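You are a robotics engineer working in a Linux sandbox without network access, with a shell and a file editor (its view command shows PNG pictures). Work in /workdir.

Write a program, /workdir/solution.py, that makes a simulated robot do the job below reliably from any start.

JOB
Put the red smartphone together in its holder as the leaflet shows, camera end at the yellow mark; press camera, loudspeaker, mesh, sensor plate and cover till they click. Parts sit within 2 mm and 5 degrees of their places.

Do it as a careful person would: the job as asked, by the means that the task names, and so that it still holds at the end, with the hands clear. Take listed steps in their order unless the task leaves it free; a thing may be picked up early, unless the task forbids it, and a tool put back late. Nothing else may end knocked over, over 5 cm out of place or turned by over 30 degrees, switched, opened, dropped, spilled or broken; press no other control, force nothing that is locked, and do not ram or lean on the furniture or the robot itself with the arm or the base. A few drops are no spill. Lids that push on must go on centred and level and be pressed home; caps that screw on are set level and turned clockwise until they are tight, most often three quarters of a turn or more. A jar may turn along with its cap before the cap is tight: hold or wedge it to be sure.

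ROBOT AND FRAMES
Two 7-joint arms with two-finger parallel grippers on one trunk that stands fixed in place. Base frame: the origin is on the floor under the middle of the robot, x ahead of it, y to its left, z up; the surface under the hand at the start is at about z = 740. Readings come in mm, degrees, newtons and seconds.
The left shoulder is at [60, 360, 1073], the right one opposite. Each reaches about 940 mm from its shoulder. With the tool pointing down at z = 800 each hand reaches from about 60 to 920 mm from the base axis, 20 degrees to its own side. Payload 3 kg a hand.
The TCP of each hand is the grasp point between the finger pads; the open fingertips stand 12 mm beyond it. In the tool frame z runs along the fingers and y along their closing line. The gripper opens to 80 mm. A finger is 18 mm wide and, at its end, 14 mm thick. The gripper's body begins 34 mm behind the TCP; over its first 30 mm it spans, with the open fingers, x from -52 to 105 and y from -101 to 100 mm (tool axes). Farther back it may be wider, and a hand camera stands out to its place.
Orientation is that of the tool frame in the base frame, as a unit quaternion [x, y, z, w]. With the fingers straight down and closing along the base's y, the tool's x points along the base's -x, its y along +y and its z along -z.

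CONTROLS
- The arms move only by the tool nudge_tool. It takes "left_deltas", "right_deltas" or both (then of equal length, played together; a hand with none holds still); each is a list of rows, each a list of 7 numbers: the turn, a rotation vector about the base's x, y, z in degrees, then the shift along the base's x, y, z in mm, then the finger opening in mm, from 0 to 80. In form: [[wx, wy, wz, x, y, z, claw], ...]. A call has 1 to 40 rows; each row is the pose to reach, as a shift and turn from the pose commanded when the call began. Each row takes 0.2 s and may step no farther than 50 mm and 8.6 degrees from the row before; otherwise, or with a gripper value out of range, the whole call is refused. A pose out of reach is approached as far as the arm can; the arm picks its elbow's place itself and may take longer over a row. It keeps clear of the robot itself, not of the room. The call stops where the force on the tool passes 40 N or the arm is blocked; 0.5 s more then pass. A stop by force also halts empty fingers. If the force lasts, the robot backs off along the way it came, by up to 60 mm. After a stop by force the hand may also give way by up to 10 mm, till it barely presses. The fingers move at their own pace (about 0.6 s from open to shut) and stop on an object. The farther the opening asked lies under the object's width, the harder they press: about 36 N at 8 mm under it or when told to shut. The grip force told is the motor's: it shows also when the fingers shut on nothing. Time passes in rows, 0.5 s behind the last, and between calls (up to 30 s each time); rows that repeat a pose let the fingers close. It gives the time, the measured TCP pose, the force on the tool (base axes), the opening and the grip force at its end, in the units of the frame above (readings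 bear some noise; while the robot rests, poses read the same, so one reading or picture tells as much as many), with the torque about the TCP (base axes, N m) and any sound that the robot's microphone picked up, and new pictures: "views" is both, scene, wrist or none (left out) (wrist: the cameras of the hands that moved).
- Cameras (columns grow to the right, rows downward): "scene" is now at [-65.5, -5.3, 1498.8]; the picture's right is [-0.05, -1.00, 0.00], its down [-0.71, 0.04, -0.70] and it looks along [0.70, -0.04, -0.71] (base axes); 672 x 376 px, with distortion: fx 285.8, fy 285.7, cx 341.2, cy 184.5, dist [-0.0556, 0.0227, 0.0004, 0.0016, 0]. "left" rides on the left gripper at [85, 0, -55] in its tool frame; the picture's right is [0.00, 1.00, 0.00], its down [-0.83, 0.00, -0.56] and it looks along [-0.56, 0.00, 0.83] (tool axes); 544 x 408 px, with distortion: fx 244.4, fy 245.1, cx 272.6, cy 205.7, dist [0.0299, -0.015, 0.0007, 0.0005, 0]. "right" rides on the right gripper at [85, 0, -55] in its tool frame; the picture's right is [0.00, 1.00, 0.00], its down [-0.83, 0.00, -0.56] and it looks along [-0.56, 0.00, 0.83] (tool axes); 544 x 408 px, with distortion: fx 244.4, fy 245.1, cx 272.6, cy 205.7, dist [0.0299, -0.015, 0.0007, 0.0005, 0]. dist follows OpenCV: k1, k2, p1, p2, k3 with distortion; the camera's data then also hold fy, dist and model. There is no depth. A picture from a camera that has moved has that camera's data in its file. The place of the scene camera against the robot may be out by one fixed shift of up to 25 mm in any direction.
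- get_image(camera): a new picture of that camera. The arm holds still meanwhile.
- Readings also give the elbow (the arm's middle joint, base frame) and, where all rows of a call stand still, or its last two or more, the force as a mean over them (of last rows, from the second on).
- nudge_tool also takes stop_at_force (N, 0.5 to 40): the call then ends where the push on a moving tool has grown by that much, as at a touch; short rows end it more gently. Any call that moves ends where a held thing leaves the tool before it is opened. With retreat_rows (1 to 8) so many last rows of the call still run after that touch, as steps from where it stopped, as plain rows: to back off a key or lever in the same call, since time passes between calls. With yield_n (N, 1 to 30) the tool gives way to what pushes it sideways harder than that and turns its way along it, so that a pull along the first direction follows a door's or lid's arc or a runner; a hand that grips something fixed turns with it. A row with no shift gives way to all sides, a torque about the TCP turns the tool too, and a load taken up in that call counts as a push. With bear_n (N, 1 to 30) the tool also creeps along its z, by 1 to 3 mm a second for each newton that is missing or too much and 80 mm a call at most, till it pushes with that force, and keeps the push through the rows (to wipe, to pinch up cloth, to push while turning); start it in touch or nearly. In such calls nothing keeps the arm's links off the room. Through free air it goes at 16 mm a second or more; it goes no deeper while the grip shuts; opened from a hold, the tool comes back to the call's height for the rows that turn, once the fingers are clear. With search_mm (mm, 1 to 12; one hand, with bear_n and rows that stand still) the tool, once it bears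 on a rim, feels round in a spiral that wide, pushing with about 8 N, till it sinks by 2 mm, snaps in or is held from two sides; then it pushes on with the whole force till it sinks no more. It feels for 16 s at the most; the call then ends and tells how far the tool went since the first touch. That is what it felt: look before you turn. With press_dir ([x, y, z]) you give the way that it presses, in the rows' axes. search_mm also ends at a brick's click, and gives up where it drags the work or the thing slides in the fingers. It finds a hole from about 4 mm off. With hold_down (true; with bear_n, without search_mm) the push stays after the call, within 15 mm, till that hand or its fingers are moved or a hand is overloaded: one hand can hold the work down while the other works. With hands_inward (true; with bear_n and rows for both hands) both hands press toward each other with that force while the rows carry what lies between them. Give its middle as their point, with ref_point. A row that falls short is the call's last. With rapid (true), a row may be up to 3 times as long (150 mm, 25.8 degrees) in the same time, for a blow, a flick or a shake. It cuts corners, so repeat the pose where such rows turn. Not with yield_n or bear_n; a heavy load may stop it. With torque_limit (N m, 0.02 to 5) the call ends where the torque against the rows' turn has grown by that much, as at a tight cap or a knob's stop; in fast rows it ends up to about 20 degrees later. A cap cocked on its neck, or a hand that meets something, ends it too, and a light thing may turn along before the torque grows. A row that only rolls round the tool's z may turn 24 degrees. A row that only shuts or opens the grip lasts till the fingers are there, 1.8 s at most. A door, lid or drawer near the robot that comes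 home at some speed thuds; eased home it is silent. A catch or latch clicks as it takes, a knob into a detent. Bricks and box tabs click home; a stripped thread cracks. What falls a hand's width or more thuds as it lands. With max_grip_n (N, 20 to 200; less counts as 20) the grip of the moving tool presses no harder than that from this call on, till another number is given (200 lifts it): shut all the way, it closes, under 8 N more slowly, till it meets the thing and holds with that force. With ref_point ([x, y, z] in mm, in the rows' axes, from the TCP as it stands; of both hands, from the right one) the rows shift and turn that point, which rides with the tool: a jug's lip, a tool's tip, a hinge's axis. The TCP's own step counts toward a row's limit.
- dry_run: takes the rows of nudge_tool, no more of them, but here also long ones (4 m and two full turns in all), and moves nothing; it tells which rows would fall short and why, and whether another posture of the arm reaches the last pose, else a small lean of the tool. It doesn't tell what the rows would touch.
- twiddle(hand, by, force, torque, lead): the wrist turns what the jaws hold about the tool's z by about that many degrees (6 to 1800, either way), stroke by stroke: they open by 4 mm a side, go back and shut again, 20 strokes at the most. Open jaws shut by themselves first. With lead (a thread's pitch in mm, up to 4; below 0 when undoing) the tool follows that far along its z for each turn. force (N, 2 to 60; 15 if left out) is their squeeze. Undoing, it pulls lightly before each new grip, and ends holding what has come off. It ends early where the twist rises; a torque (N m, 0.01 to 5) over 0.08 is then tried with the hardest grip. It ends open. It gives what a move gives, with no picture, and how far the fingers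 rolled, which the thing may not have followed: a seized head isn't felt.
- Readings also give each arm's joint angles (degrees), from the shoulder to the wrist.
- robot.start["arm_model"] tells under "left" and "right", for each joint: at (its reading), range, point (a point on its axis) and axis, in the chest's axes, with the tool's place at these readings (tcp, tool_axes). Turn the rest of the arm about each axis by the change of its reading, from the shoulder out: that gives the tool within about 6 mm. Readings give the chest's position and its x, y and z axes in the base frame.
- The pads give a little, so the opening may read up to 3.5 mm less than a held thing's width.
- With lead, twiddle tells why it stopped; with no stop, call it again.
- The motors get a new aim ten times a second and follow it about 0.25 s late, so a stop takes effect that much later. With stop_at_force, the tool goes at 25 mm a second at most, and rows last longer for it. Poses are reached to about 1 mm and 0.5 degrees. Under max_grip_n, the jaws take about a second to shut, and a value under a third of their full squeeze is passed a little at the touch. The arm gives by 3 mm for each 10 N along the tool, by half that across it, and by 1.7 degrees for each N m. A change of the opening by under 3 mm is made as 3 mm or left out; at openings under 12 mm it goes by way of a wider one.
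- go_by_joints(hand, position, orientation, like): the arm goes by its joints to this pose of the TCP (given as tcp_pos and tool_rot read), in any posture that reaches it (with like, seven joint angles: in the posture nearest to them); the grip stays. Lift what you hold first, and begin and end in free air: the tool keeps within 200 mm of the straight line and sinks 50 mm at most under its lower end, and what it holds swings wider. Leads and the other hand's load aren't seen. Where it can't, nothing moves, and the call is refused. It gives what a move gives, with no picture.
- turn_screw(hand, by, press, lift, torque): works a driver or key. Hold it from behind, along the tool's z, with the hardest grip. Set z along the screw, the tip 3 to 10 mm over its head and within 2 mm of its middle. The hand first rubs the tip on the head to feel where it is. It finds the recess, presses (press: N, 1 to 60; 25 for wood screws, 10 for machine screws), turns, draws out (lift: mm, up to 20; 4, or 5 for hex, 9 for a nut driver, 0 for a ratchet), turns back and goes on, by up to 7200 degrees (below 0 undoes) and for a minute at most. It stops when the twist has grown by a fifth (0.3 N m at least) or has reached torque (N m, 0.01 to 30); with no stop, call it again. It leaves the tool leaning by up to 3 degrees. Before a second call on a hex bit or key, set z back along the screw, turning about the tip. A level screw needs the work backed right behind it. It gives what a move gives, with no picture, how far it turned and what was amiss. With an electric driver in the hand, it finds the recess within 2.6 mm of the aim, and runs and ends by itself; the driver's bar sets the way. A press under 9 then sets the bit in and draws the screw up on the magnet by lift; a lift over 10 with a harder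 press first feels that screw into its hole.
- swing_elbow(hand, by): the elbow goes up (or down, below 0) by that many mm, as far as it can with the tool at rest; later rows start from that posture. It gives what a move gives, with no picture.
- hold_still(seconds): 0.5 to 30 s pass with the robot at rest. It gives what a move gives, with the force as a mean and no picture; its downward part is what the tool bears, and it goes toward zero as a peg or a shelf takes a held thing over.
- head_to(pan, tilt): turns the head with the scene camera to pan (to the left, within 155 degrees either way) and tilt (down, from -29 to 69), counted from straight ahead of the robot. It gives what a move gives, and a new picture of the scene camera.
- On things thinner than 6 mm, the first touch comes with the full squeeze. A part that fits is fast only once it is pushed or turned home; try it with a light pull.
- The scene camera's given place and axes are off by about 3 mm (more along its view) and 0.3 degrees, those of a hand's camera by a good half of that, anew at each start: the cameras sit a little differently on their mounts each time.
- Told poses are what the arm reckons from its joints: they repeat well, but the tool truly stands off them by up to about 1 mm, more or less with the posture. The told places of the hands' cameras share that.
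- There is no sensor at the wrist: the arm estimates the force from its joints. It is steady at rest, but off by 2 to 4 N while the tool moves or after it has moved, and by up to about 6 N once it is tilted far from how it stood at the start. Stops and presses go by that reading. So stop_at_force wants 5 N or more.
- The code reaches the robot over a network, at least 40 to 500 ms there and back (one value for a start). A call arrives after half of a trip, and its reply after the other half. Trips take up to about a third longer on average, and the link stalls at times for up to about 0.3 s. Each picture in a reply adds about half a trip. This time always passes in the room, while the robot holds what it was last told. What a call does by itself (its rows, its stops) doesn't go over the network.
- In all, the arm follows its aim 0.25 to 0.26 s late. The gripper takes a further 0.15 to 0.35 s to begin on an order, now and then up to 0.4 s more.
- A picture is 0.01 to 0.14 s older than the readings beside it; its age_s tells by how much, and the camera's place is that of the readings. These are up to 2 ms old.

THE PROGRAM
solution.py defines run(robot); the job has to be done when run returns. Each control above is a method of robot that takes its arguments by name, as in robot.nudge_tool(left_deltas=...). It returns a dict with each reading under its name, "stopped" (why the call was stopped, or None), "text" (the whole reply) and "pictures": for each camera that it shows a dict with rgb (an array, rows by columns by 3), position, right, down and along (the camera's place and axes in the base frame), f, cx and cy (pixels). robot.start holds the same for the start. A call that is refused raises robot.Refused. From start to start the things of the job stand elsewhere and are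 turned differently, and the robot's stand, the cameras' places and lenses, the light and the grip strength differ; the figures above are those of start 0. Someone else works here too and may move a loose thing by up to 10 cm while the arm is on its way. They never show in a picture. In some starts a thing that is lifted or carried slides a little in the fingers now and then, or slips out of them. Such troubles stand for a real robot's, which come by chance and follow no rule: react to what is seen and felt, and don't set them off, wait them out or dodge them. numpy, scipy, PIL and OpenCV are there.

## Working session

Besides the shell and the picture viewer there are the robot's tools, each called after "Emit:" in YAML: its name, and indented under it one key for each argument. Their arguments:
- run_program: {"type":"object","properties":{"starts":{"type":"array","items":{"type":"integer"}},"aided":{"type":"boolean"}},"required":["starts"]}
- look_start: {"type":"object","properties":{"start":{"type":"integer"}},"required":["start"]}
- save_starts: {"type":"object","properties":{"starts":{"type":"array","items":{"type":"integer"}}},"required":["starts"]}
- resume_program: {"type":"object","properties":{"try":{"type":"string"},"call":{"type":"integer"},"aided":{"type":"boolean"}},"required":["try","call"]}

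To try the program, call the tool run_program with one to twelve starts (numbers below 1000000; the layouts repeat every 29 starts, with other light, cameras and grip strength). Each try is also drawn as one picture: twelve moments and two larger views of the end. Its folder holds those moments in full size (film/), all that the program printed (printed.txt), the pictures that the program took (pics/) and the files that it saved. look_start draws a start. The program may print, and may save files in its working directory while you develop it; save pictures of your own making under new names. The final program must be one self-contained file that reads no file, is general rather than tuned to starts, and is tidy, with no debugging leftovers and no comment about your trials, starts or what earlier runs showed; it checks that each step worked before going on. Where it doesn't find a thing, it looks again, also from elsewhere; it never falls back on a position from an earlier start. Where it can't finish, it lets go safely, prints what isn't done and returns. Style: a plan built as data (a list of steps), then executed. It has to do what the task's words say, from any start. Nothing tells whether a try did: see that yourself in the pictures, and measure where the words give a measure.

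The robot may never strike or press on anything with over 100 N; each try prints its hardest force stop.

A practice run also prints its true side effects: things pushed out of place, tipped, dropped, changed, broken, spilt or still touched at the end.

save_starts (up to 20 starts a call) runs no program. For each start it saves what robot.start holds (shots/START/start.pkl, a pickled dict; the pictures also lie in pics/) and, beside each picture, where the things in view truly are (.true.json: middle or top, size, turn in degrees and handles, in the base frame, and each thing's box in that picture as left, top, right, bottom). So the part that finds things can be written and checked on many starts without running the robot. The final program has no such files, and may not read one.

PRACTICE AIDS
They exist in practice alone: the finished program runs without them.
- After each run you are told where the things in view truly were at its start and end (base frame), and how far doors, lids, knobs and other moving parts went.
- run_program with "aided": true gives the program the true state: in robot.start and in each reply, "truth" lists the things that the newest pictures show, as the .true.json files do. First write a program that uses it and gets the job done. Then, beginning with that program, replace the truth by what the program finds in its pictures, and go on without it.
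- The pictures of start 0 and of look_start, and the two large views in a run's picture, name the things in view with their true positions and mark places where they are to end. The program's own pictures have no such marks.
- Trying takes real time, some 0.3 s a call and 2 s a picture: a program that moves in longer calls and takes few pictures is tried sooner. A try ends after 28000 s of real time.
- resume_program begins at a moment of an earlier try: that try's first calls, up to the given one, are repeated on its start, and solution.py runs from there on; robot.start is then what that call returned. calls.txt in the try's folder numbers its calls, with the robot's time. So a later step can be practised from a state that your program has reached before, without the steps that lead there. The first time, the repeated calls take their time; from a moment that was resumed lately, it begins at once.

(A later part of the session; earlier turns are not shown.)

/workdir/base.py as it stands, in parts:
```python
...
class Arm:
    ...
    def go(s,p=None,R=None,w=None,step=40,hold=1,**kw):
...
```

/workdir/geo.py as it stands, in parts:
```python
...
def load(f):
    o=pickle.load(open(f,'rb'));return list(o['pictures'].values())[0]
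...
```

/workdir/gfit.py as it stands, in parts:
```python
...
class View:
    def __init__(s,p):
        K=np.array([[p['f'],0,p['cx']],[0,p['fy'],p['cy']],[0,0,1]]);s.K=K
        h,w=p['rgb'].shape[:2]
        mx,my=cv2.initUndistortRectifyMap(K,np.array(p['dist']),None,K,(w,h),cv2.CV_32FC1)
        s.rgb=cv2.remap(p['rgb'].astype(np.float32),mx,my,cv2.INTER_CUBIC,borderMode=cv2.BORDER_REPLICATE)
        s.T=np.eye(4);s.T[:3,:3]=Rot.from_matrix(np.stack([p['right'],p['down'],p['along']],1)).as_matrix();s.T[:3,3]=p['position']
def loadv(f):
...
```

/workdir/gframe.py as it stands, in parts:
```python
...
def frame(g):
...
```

View /workdir/m.png

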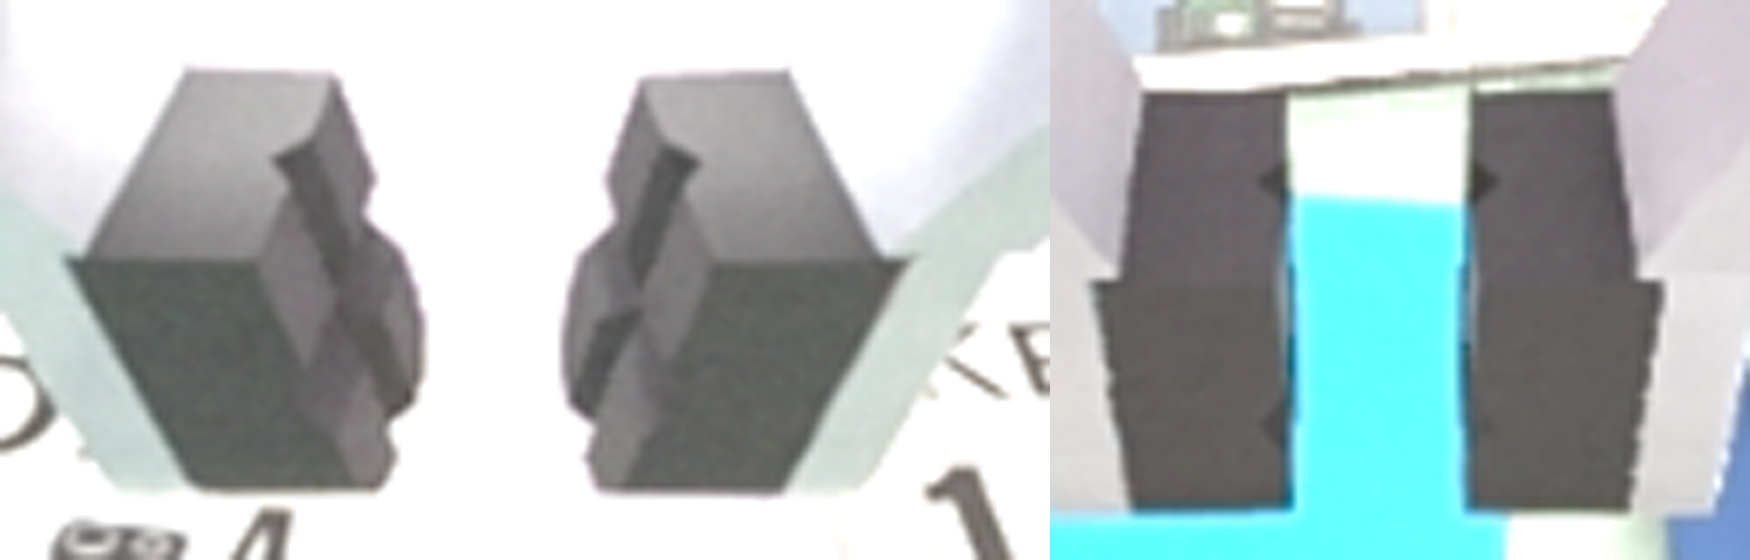

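```bash
mkdir -p /workdir/src; cd /workdir; cat > src/a_head.py <<'E'
"""Assemble the red smartphone in its holder, in the order of the leaflet.

Every thing is known as a small 3-D model. A thing is found by drawing its model
into the hand camera's picture and moving it till drawing and picture agree. Each
part is measured where it lies, again in the fingers over its place, and once more
after it has been let go.

Units are mm, degrees and newtons; poses are 4 x 4 matrices in the base frame.
A thing's own axes: y toward the phone's camera end, x to the right of that, z up
from its foot.
"""
from collections import namedtuple
from dataclasses import dataclass

import cv2
import numpy as np
from scipy.optimize import least_squares
from scipy.spatial.transform import Rotation

inv = np.linalg.inv


# ---------------------------------------------------------------- poses

def move(shift=(0, 0, 0), turn=(0, 0, 0)):
    """The pose with this shift and this rotation vector."""
    pose = np.eye(4)
    pose[:3, :3] = Rotation.from_rotvec(np.array(turn, float), degrees=True).as_matrix()
    pose[:3, 3] = shift
    return pose


def level(place, yaw=0.0):
    return move(place, (0, 0, yaw))


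def turn_of(pose):
    return Rotation.from_matrix(pose[:3, :3]).as_rotvec(degrees=True)


def gap_between(a, b):
    """Shift and turn from pose a to pose b, in the axes of a."""
    step = inv(a) @ b
    return np.r_[step[:3, 3], turn_of(step)]


def yaw_of(pose):
    return np.degrees(np.arctan2(pose[1, 0] - pose[0, 1], pose[0, 0] + pose[1, 1]))


def tilt_of(pose):
    return np.degrees(np.arccos(np.clip(pose[2, 2], -1, 1)))


def wrap(angle):
    return (angle + 180) % 360 - 180


def raised(pose, by):
    return move((0, 0, by)) @ pose


def carry(pose, points):
    return np.asarray(points, float) @ pose[:3, :3].T + pose[:3, 3]


# ---------------------------------------------------------------- models

COLOURS = {
    'black': (24, 25, 28), 'soot': (16, 17, 20), 'slate': (36, 37, 42), 'grey': (90, 88, 95),
    'silver': (135, 132, 136), 'white': (160, 157, 162), 'glass': (25, 26, 38),
    'orange': (120, 72, 40), 'gold': (150, 115, 62), 'brass': (115, 78, 35),
    'green': (32, 70, 50), 'moss': (20, 42, 32), 'navy': (22, 32, 55), 'blue': (30, 46, 80),
    'yellow': (150, 128, 42), 'red': (100, 30, 38), 'rose': (112, 45, 58), 'flank': (50, 55, 60)}

Block = namedtuple('Block', 'outline z0 z1 top side ridge')


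def outline(x, y, width, length, radius=0.0):
    """Corners of a rectangle with rounded corners."""
    radius = min(radius, width / 2 - 1e-3, length / 2 - 1e-3)
    arc = np.radians([0, 22.5, 45, 67.5, 90] if radius > 0 else [45])
    return np.array([[x + sx * (width / 2 - radius) + radius * np.cos(a + k * np.pi / 2),
                      y + sy * (length / 2 - radius) + radius * np.sin(a + k * np.pi / 2)]
                     for k, (sx, sy) in enumerate([(1, 1), (-1, 1), (-1, -1), (1, -1)]) for a in arc])


def block(x, y, width, length, radius, z0, z1, top, side=None):
    return Block(outline(x, y, width, length, radius), z0, z1, top, side, None)


def disc(x, y, diameter, z0, z1, top, side=None):
    return block(x, y, diameter, diameter, diameter, z0, z1, top, side)


def wall(x, y, width, length, z0, z1, peak):
    """A black wall whose top slopes up to a ridge."""
    reach = np.array([width, length]) / 2 - min(width, length) / 2
    ridge = [[*(np.array([x, y]) + s * reach), peak] for s in (-1, 1)]
    return Block(outline(x, y, width, length), z0, z1, None, 'black', np.array(ridge))


@dataclass(frozen=True)
class Model:
    size: tuple             # width, length, height
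    blocks: list            # drawn in this order, lowest first
    symmetric: bool = False  # the same after half a turn


SIDES = (-1, 1)
FLOOR = 3.0                 # the pockets' floor over the frame's foot
RIDGE = 1.8                 # the pockets' walls over their floor
HOLDER_TOP = 12.0           # over the table
MAT_TOP = 3.0
PLINTH_TOP = 10.0


def pocket_wall(x, y, width, length):
    return wall(x, y, width, length, FLOOR, FLOOR + 0.6, FLOOR + RIDGE)


MODELS = {
    'holder': Model((110.8, 158.8, 0.0), [
        block(0, 0, 110.8, 158.8, 5, -HOLDER_TOP, 0, 'blue', 'flank'),
        block(0, 73.8, 30.1, 7.1, 0, 0, 0.1, 'yellow'),
        *[disc(46 * a, 68 * b, 5.9, 0, 1, 'white') for a in SIDES for b in SIDES],
        *[wall(31.9 * a, 58.5 * b, 4.8, 17.8, 0, 4.7, 8.3) for a in SIDES for b in SIDES],
        *[wall(25.4 * a, 65.0 * b, 17.8, 4.8, 0, 4.7, 8.3) for a in SIDES for b in SIDES]]),
    'frame': Model((58.0, 124.0, FLOOR), [
        block(0, 0, 58, 124, 8.1, 0, 1.6, 'slate', 'flank'),
        block(0, 0, 54.4, 120.6, 6.2, 1.6, FLOOR, 'grey', 'slate'),
        block(-9, -9.7, 22, 40, 0, FLOOR, FLOOR, 'soot'),
        block(14, -9.7, 7, 54, 0, FLOOR, FLOOR, 'orange'),
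        *[pocket_wall(0, 59.65 * a, 44, 1.1) for a in SIDES],
        *[pocket_wall(26.65 * a, 0, 1.1, 110) for a in SIDES],
        *[pocket_wall(0, y, 53.3, 2) for y in (44.5, 19.7, -39.1)],
        *[pocket_wall(25.4 * a, 32.1, 2, 24.8) for a in SIDES],
        *[pocket_wall(x, 52.1, 2, 15.1) for x in (-0.3, 13.85)],
        pocket_wall(0.3, -49.4, 2, 20.5)]),
    'camera': Model((23.8, 12.8, 4.4), [
        block(0, 0, 23.8, 12.8, 3.5, 0, 4.4, 'black', 'soot'),
        disc(5.5, 0, 6.6, 4.4, 6.6, 'silver', 'flank'), disc(-5.5, 0, 9.4, 4.4, 6.6, 'silver', 'flank'),
        disc(5.5, 0, 3.5, 6.6, 6.6, 'glass'), disc(-5.5, 0, 6.4, 6.6, 6.6, 'glass')]),
    'earpiece': Model((11.4, 12.8, 5.0), [
        block(0, 0, 11.4, 12.8, 1, 0, 5, 'silver', 'flank'),
        block(0, 0, 2.9, 8.9, 1.2, 5, 5, 'soot')], True),
    'motor': Model((10.4, 12.8, 5.0), [
        block(0, 0, 10.4, 12.8, 3.3, 0, 5, 'gold', 'flank'),
        disc(0, 0, 7.2, 5, 5, 'brass'), disc(0, 0, 5.8, 5, 5, 'gold')], True),
    'loudspeaker': Model((24.0, 18.2, 4.0), [
        block(0, 0, 23.9, 18.1, 3.4, 0, 4, 'slate', 'black'),
        block(0, -4.15, 19, 4.4, 0, 4, 4, 'soot'),
        *[block(0, -4.15 + 3.85 * a, 17.9, 0.9, 0, 4, 4.3, None, 'black') for a in SIDES],
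        *[block(10.9 * a, -4.15, 0.9, 5.4, 0, 4, 4.3, None, 'black') for a in SIDES],
        block(0, 4.47, 14.75, 6.7, 0.3, 4, 4.85, 'silver', 'flank')]),
    'mesh': Model((20.0, 5.8, 3.0), [
        block(0, 0, 20, 5.8, 1.35, 0, 3, 'black', 'soot'),
        *[block(2.38 * k, 0, 1.4, 2.6, 0, 3, 3, 'grey') for k in range(-3, 4)]], True),
    'port board': Model((24.6, 18.2, 4.0), [
        block(0, 0, 24.6, 18.2, 3.2, 0, 1.1, 'moss', 'moss'),
        block(0, 5.43, 22.2, 7.25, 0, 1.1, 3.8, 'green', 'moss'),
        block(-6.36, -5.2, 6.1, 7.3, 0.8, 1.1, 3.9, 'black', 'soot'),
        block(4, -5.2, 9.05, 7.4, 1.2, 1.1, 4.1, 'silver', 'flank'),
        block(3, 5.4, 10.1, 3.2, 0.4, 3.8, 4.3, 'gold')]),
    'main board': Model((48.0, 22.0, 3.5), [
        block(0, 0, 48, 22, 0.8, 0, 1, 'navy', 'navy'),
        block(4.37, 3, 9, 9, 0, 1, 1.5, 'soot', 'soot'),
        block(18.35, 0, 11.15, 19.3, 0.5, 1, 3.5, 'orange', 'slate'),
        block(-13.9, 0, 20.25, 19.3, 0.5, 1, 3.5, 'silver', 'flank')]),
    'sensor plate': Model((51.4, 22.0, 2.2), [
        *[block(25.2 * a, 0, 1, 20.2, 0, -2, 0, None, 'black') for a in SIDES],
        block(0, 0, 51.4, 22, 1.4, 0, 2.2, 'slate', 'black'),
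        block(-19.14, 0, 3.57, 16.2, 0, 2.2, 2.2, 'orange'), block(-12, 0, 13, 3.57, 0, 2.2, 2.2, 'orange'),
        block(0, 0, 12.2, 14.2, 5.05, 2.2, 2.65, 'white')]),
    'battery': Model((51.4, 56.0, 5.6), [
        block(0, 0, 51.4, 56, 1.4, 0, 5.6, 'white', 'silver'),
        block(0, 24.9, 51.4, 6.2, 0, 5.6, 5.6, 'orange')]),
    'cover': Model((58.0, 124.0, 9.8), [
        block(0, 0, 58, 124, 8.1, 0, 9.8, 'red', 'flank'),
        disc(-19, 52.3, 9, 9.8, 9.8, 'black'), disc(-8, 52.3, 6.2, 9.8, 9.8, 'black'),
        block(0, 31.7, 10.8, 14, 4.6, 9.8, 9.8, 'rose')]),
}

TIP = 12.0                  # fingertips beyond the TCP
FINGER_WIDTH = 18.0
FINGER_THICK = 14.0
DOWN = move(turn=(0, 180, 0))   # fingers straight down, hand camera on the robot's side
TIPS = move((0, 0, TIP)) @ DOWN  # tool to the point between the fingertips; its z runs back up the fingers


def finger_model(gap):
    """The black pads and the metal behind them, from the point between the fingertips."""
    return Model((FINGER_WIDTH, gap + 2 * FINGER_THICK, 18.0), [
        *[block(0, a * (gap / 2 + 11.3), FINGER_WIDTH, 5.4, 0, 0, 18, 'white', 'silver') for a in SIDES],
        *[block(0, a * (gap / 2 + 4.3), FINGER_WIDTH, 8.6, 0, 0, 18, 'slate', 'black') for a in SIDES]])

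E
cat > src/b_vision.py <<'E'

# ---------------------------------------------------------------- pictures

class Shot:
    """A picture without distortion, with the poses of its camera and its hand."""

    def __init__(self, picture, tool=None, gap=80.0, mount=np.eye(4)):
        self.lens = np.array([[picture['f'], 0, picture['cx']],
                              [0, picture.get('fy', picture['f']), picture['cy']], [0, 0, 1]])
        height, width = picture['rgb'].shape[:2]
        maps = cv2.initUndistortRectifyMap(self.lens, np.array(picture.get('dist', np.zeros(5)), float),
                                           None, self.lens, (width, height), cv2.CV_32FC1)
        self.rgb = cv2.remap(picture['rgb'].astype(np.float32), *maps, cv2.INTER_CUBIC,
                             borderMode=cv2.BORDER_REPLICATE)
        self.inside = (maps[0] > 2) & (maps[0] < width - 3) & (maps[1] > 2) & (maps[1] < height - 3)
        axes = np.stack([picture['right'], picture['down'], picture['along']], axis=1)
        self.told = move(picture['position'], Rotation.from_matrix(axes).as_rotvec(degrees=True))
        self.tool, self.gap = tool, gap
        self.set_mount(mount)

    def set_mount(self, mount):
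        """Correct the told camera pose; mask the hand, without and with its fingertips."""
        self.camera = self.told @ mount
        self.open_view = self.clear = self.inside
        if self.tool is None:
            return
        tips = self.tool @ TIPS
        hand = np.zeros(self.inside.shape, np.uint8)
        hand[int(self.pixels(carry(tips, [40, 0, 45]))[1]):] = 1
        for a in SIDES:
            link = [[x, a * (self.gap / 2 + y), z] for x in (-11, 11)
                    for y, z in ((9, 19), (16, 15), (16, 46), (45, 40))]
            fill_hull(hand, self.pixels(carry(tips, link)))
        self.open_view = self.inside & (hand == 0)
        for _, points in faces(self, finger_model(self.gap), tips):
            fill_hull(hand, points)
        self.clear = self.inside & (grown(hand, 2) == 0)

    def matrix(self, pose):
        return self.lens @ (inv(self.camera) @ pose)[:3]

    def pixels(self, points):
        image = carry(inv(self.camera), points) @ self.lens.T
        return image[..., :2] / np.maximum(image[..., 2:], 1e-3)

    def from_above(self, centre, span, scale):
        """The level plane through centre, seen from above: picture, what of it is seen, pixel to base xy."""
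        size = int(span * scale)
        to_base = np.array([[1 / scale, 0, centre[0] - span / 2], [0, -1 / scale, centre[1] + span / 2], [0, 0, 1]])
        plane = self.matrix(move((0, 0, centre[2])))[:, [0, 1, 3]] @ to_base
        flags = cv2.INTER_LINEAR | cv2.WARP_INVERSE_MAP
        seen = cv2.warpPerspective(self.clear.astype(np.float32), plane, (size, size), flags=flags) > 0.99
        columns, rows = np.meshgrid(np.arange(size), np.arange(size))
        seen &= plane[2, 0] * columns + plane[2, 1] * rows + plane[2, 2] > 0
        return cv2.warpPerspective(self.rgb, plane, (size, size), flags=flags), seen, to_base


def fill_hull(mask, points):
    hull = cv2.convexHull(np.clip(points, -3000, 3000).astype(np.float32))
    cv2.fillConvexPoly(mask, np.round(hull).astype(np.int32), 1)


def grown(mask, by):
    return cv2.dilate(mask, cv2.getStructuringElement(cv2.MORPH_ELLIPSE, (2 * by + 1, 2 * by + 1)))


def project_faces(matrix, model):
    """The model as convex patches of colour, in drawing order."""
    def pixels(image):
        return (image[:, :2] / np.maximum(image[:, 2:], 1e-3)).astype(np.float32)

    patches = []
    for part in model.blocks:
        flat = part.outline @ matrix[:, :2].T + matrix[:, 3]
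        top = flat + part.z1 * matrix[:, 2]
        if part.side:
            corners = [top, flat + part.z0 * matrix[:, 2]]
            if part.ridge is not None:
                corners.append(part.ridge @ matrix[:, :3].T + matrix[:, 3])
            patches.append((part.side, pixels(np.vstack(corners))))
        if part.top:
            patches.append((part.top, pixels(top)))
    return patches


def faces(shot, model, pose):
    return project_faces(shot.matrix(pose), model)


def draw(patches, box, sharpness=1.25):
    """Each colour's share of each pixel in the box, and the share that no patch covers."""
    left, top, width, height = box
    shares, rest = {}, np.ones((height, width), np.float32)
    for colour, points in reversed(patches):
        share = shares.setdefault(colour, np.zeros_like(rest))
        x0, y0 = np.maximum(np.floor(points.min(axis=0)) - 3, (left, top)).astype(int)
        x1, y1 = np.minimum(np.ceil(points.max(axis=0)) + 4, (left + width, top + height)).astype(int)
        if x0 >= x1 or y0 >= y1:
            continue
        hull = cv2.convexHull(points)[:, 0]
        edges = np.roll(hull, -1, axis=0) - hull
        lengths = np.hypot(*edges.T)
        real = lengths > 0.01
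        if real.sum() < 3:
            continue
        normals = np.stack([-edges[real, 1], edges[real, 0]], axis=1) / lengths[real, None]
        by_row = normals[:, 1:] * np.arange(y0, y1, dtype=np.float32) - (normals * hull[real]).sum(1, keepdims=True)
        by_column = normals[:, :1] * np.arange(x0, x1, dtype=np.float32)
        depth = (by_row[:, :, None] + by_column[:, None, :]).min(axis=0)
        window = np.s_[y0 - top:y1 - top, x0 - left:x1 - left]
        cover = (0.5 + 0.5 * np.tanh(depth * np.float32(sharpness))) * rest[window]
        share[window] += cover
        rest[window] -= cover
    return shares, rest


class Comparison:
    """One picture against the drawing of a thing in front of its scenery."""

    def __init__(self, shot, model, pose, behind, before, held, blur):
        self.shot, self.model, self.blur = shot, model, blur
        region = np.zeros(shot.clear.shape, np.uint8)
        for _, points in faces(shot, model, pose):
            fill_hull(region, points)
        hidden = np.zeros_like(region)
        for other, its_pose in before:
            for _, points in faces(shot, other, its_pose):
                fill_hull(hidden, points)
        region = grown(region, int(4 + 2 * blur)) & (shot.open_view if held else shot.clear) & (1 - grown(hidden, 2))
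        self.pixels = int(region.sum())
        if self.pixels < 80:
            return
        self.box = left, top, width, height = cv2.boundingRect(region)
        self.mask = region[top:top + height, left:left + width].astype(np.float32)
        self.used = self.mask > 0
        self.norms = [self.smooth(self.mask, s) + 1e-6 for s in (blur, 3 + 2 * blur)]
        self.seen = self.edges(shot.rgb[top:top + height, left:left + width])
        backdrop, bare = draw([], self.box)
        layers = []
        for other, its_pose in reversed(behind):
            backdrop, rest = draw(faces(shot, other, its_pose), self.box)
            layers += [share * bare for share in backdrop.values() if (share * bare).sum() > 2]
            bare = bare * rest
        self.backdrop = np.stack(layers + [bare], axis=2)

    @staticmethod
    def smooth(image, sigma):
        return cv2.GaussianBlur(image, (0, 0), sigma).reshape(image.shape) if sigma else image

    def edges(self, image):
        """Band-pass within the mask, so that soft shadows count for little."""
        image = image * self.mask[..., None]
        fine = self.smooth(image, self.blur) / self.norms[0][..., None]
        return (fine - 0.9 * self.smooth(image, 3 + 2 * self.blur) / self.norms[1][..., None])[self.used].astype(float)

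    def layers(self, pose):
        shares, rest = draw(faces(self.shot, self.model, pose), self.box)
        return list(shares), np.concatenate([np.stack(list(shares.values()), axis=2),
                                             self.backdrop * rest[..., None]], axis=2)

    def linearise(self, pose, axes):
        """Normal equations for a small move along the axes, and how much of the picture the thing explains."""
        names, layers = self.layers(pose)
        basis, own = self.edges(layers), len(names)
        usual = np.array([COLOURS[name] for name in names], float)
        rest = np.linalg.pinv(basis[:, own:], 1e-4)
        drawn = basis[:, :own] @ usual
        drawn -= basis[:, own:] @ (rest @ drawn)
        gain = np.clip((drawn * self.seen).sum() / ((drawn ** 2).sum() + 1e-6), 0.4, 3.0)
        misfit = ((self.seen - basis[:, own:] @ (rest @ self.seen) - gain * drawn) ** 2).sum()
        scenery = self.edges(self.backdrop)
        without = ((self.seen - scenery @ (np.linalg.pinv(scenery, 1e-4) @ self.seen)) ** 2).sum()
        pull = np.r_[np.full(own, 0.3 + self.blur), np.full(basis.shape[1] - own, 0.01)]
        wanted = np.vstack([gain * usual, np.full((basis.shape[1] - own, 3), 60.0)])
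        weight = np.ones(len(basis))
        for _ in range(3):
            solve = inv(basis.T @ (basis * weight[:, None]) + np.diag(pull))
            colours = solve @ (basis.T @ (self.seen * weight[:, None]) + pull[:, None] * wanted)
            error = self.seen - basis @ colours
            weight = 1 / (1 + (error ** 2).mean(axis=1) / (9 * gain) ** 2)
        slopes = []
        for axis in axes:
            step = np.eye(6)[axis] * 0.05
            change = (self.layers(pose @ move(step[:3], step[3:]))[1] - layers) @ colours.astype(np.float32)
            slope = self.edges(change) / 0.05
            slopes.append((slope - basis @ (solve @ (basis.T @ (slope * weight[:, None])))).ravel())
        slopes = np.array(slopes).reshape(len(axes), error.size)
        weighted = slopes * np.repeat(weight, 3) / (20 * gain) ** 2
        return weighted @ slopes.T, weighted @ error.ravel(), misfit, without


Fit = namedtuple('Fit', 'pose score')
ROUGH = (3.0, 2.2, 1.5, 1.0, 0.6, 0, 0, 0)
FINE = (1.2, 0.7, 0, 0, 0)


def fit(shots, model, guess, spread, behind=(), before=(), held=False, blurs=FINE):
    """The pose near the guess at which the model looks most like the pictures.

    spread tells how far the guess may be off along and about the thing's own axes (0 holds an axis).
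    The score is the part of the contrast in the thing's region that the thing explains.
    """
    spread = np.array(spread, float)
    axes = np.flatnonzero(spread)
    pose, score = guess, 0.0
    for blur in blurs:
        views = [Comparison(shot, model, pose, behind, before, held, blur) for shot in shots]
        terms = [view.linearise(pose, axes) for view in views if view.pixels >= 80]
        if not terms:
            return Fit(guess, 0.0)
        stiffness, force, misfit, without = (sum(term) for term in zip(*terms))
        step = np.zeros(6)
        step[axes] = np.linalg.solve(stiffness + np.diag(spread[axes] ** -2),
                                     force - gap_between(guess, pose)[axes] / spread[axes] ** 2)
        step /= max(1.0, np.abs(step[:3]).max() / (1 + blur), np.abs(step[3:]).max() / 5)
        pose, score = pose @ move(step[:3], step[3:]), 1 - misfit / without
    return Fit(pose, score)

E
cat > dev.py <<'E'
import pickle,sys,os
os.environ.setdefault('OMP_NUM_THREADS','1');os.environ.setdefault('OPENBLAS_NUM_THREADS','1')
import glob
for f in sorted(glob.glob('/workdir/src/[a-d]_*.py')): exec(compile(open(f).read(),f,'exec'))
np.set_printoptions(precision=2,suppress=True,linewidth=200)
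def oldshot(f,mount=np.eye(4),gap=80):
    o=pickle.load(open(f,'rb'));tool=np.eye(4);tool[:3,:3]=Rotation.from_quat(o['rot']).as_matrix();tool[:3,3]=o['tcp']
    return Shot(list(o['pictures'].values())[0],tool,gap,mount)
def desc(T): return np.r_[T[:3,3],Rotation.from_matrix(T[:3,:3]).as_euler('xyz',degrees=True)].round(2)
def overlay(shot,items,sc=3,box=None,g=1.0,pad=14,mask=None):
    P=[p for m,T in items for p in faces(shot,m,T)]
    if box is None:
        A=np.vstack([p for _,p in faces(shot,*items[-1])]);lo=np.maximum(A.min(0)-pad,0).astype(int);hi=np.minimum(A.max(0)+pad,shot.rgb.shape[1::-1]).astype(int);box=(*lo,*hi)
    x0,y0,x1,y1=box
    src=shot.rgb*g
    if mask is not None: src=src*(0.5+0.5*mask[...,None])
    im=cv2.resize((255*np.clip(src[y0:y1,x0:x1]/255,0,1)**.7).astype(np.uint8),None,fx=sc,fy=sc,interpolation=cv2.INTER_CUBIC)
    for _,p in P:
        h=cv2.convexHull(p)[:,0];cv2.polylines(im,[np.clip(((h-[x0,y0]+.5)*sc-.5)*16,-1e6,1e6).astype(np.int32)],True,(0,255,0),1,cv2.LINE_AA,4)
    return im[::-1,::-1].copy()
def sheet(vis,f='m.png',W=1800):
    rows=[];cur=[]
    for v in vis:
        v=v[:,:W]
        if sum(c.shape[1]+2 for c in cur)+v.shape[1]>W: rows.append(cur);cur=[]
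        cur.append(v)
    rows.append(cur);out=[]
    W=max(sum(c.shape[1]+2 for c in r) for r in rows)
    for r in rows:
        h=max(c.shape[0] for c in r);im=np.zeros((h+2,W,3),np.uint8);x=0
        for c in r: im[:c.shape[0],x:x+c.shape[1]]=c;x+=c.shape[1]+2
        out.append(im)
    cv2.imwrite(f,np.vstack(out)[...,::-1])
E
cat > t1.py <<'E'
from dev import *
import time
R='runs/006_start0/'
def handeye(S,P):
    C=[inv(s.camera)@p for s,p in zip(S,P)]
    def res(x):
        M=move(x[:3],x[3:6]);T=P[0]@move(x[6:9],x[9:12])
        return np.concatenate([gap_between(T,s.told@M@c)/[.3,.3,.3,.1,.1,.1] for s,c in zip(S,C)]+[x[:6]/[2,2,4,.3,.3,.3]])
    r=least_squares(res,np.zeros(12),loss='soft_l1');print(r.x[:6],np.sqrt(np.diag(inv(r.jac.T@r.jac)))[:6],desc(P[0]@move(r.x[6:9],r.x[9:12])));print(r.fun[:-6].reshape(-1,6)*[.3,.3,.3,.1,.1,.1])
    return move(r.x[:3],r.x[3:6])
t=time.time()
M=move([-1.9,.2,-3.1],[-.2,-.1,.1]);S=[oldshot(R+f'holder_{k}.pkl',M) for k in range(14)]
F=[fit([s],MODELS['holder'],level((747.5,-30.4,751.8),-90),[2]*3+[1]*3) for s in S];print(np.round([f.score for f in F],2),time.time()-t)
Mr=handeye(S,[f.pose for f in F])
M=move([.4,2.45,-3.54]);S2=[oldshot(R+f'frame_{k}.pkl',M) for k in range(15)]
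F=[fit([s],MODELS['frame'],level((814.1,185.1,750.7),-94.6),[2]*3+[1]*3) for s in S2];print(np.round([f.score for f in F],2))
Ml=handeye(S2,[f.pose for f in F])
np.save('Mr.npy',Mr);np.save('Ml.npy',Ml)
S=[oldshot(R+f'holder_4.pkl',Mr),oldshot(R+'cover_0.pkl',Ml),oldshot('runs/005_start0/fing20.pkl',Ml,20)]
sheet([overlay(s,[(finger_model(s.gap),s.tool@TIPS)],2,(0,230,544,408),mask=s.open_view) for s in S]+[overlay(s,[(finger_model(s.gap),s.tool@TIPS)],4,(110,255,200,350),mask=s.open_view) for s in S[:2]],W=1900)
E
python3 t1.py
```

```text
[0.48 0.27 0.56 0.73 0.35 0.35 0.47 0.33 0.43 0.36 0.48 0.43 0.39 0.46] 5.087815999984741
[-1.74  0.17 -3.13 -0.36 -0.11 -0.03] [0.2  0.95 1.37 0.04 0.09 0.12] [747.52 -30.44 752.01  -0.05   0.11 -89.91]
[[-0.2  -0.15  0.21  0.13 -0.09 -0.08]
 [-0.   -0.    0.12  0.16 -0.02  0.  ]
 [-0.03 -0.03  0.01  0.05  0.09  0.03]
 [ 0.    0.09 -0.08  0.04  0.1  -0.01]
 [ 0.14  0.34  0.22 -0.08  0.08 -0.05]
 [-0.18 -0.04  0.12 -0.23 -0.3   0.05]
 [ 0.1  -0.01 -0.26 -0.05  0.01  0.01]
 [ 0.18 -0.02  0.18 -0.03 -0.12  0.04]
 [ 0.02  0.05  0.13  0.01 -0.    0.02]
 [ 0.04 -0.03 -0.12 -0.03 -0.03  0.21]
 [-0.16 -0.02 -0.15  0.17  0.15 -0.01]
 [ 0.08 -0.08  0.12 -0.17  0.02 -0.06]
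 [-0.07 -0.32 -0.39  0.04  0.06 -0.03]
 [ 0.06  0.34 -0.29 -0.02 -0.11 -0.02]]
[0.78 0.79 0.81 0.82 0.86 0.82 0.83 0.78 0.79 0.82 0.84 0.86 0.79 0.71 0.82]
[ 0.32  1.01 -1.93 -0.15  0.05  0.07] [0.15 0.63 0.85 0.03 0.08 0.1 ] [814.08 185.19 748.83   0.02   0.07 -94.47]
[[-0.02 -0.27  0.15 -0.03  0.04 -0.01]
 [ 0.07 -0.03  0.17 -0.03 -0.02 -0.01]
 [-0.01  0.38 -0.06  0.01 -0.01 -0.01]
 [ 0.05 -0.12  0.09  0.03  0.02 -0.05]
 [-0.01  0.21  0.05 -0.01 -0.03  0.02]
 [-0.12  0.07 -0.05  0.04 -0.04  0.03]
 [-0.02  0.12  0.11  0.01  0.01 -0.  ]
 [-0.16 -0.06 -0.08  0.01  0.01  0.01]
 [ 0.03 -0.08 -0.17 -0.02 -0.04 -0.02]
 [ 0.06 -0.07 -0.34 -0.    0.02 -0.02]
 [ 0.16 -0.04 -0.07  0.01  0.07  0.01]
 [ 0.2  -0.    0.04  0.02 -0.04 -0.05]
 [-0.06  0.12  0.06 -0.05  0.07  0.04]
 [-0.01 -0.05 -0.07 -0.02 -0.08  0.04]
 [-0.13 -0.07  0.1   0.03  0.01  0.02]]
```

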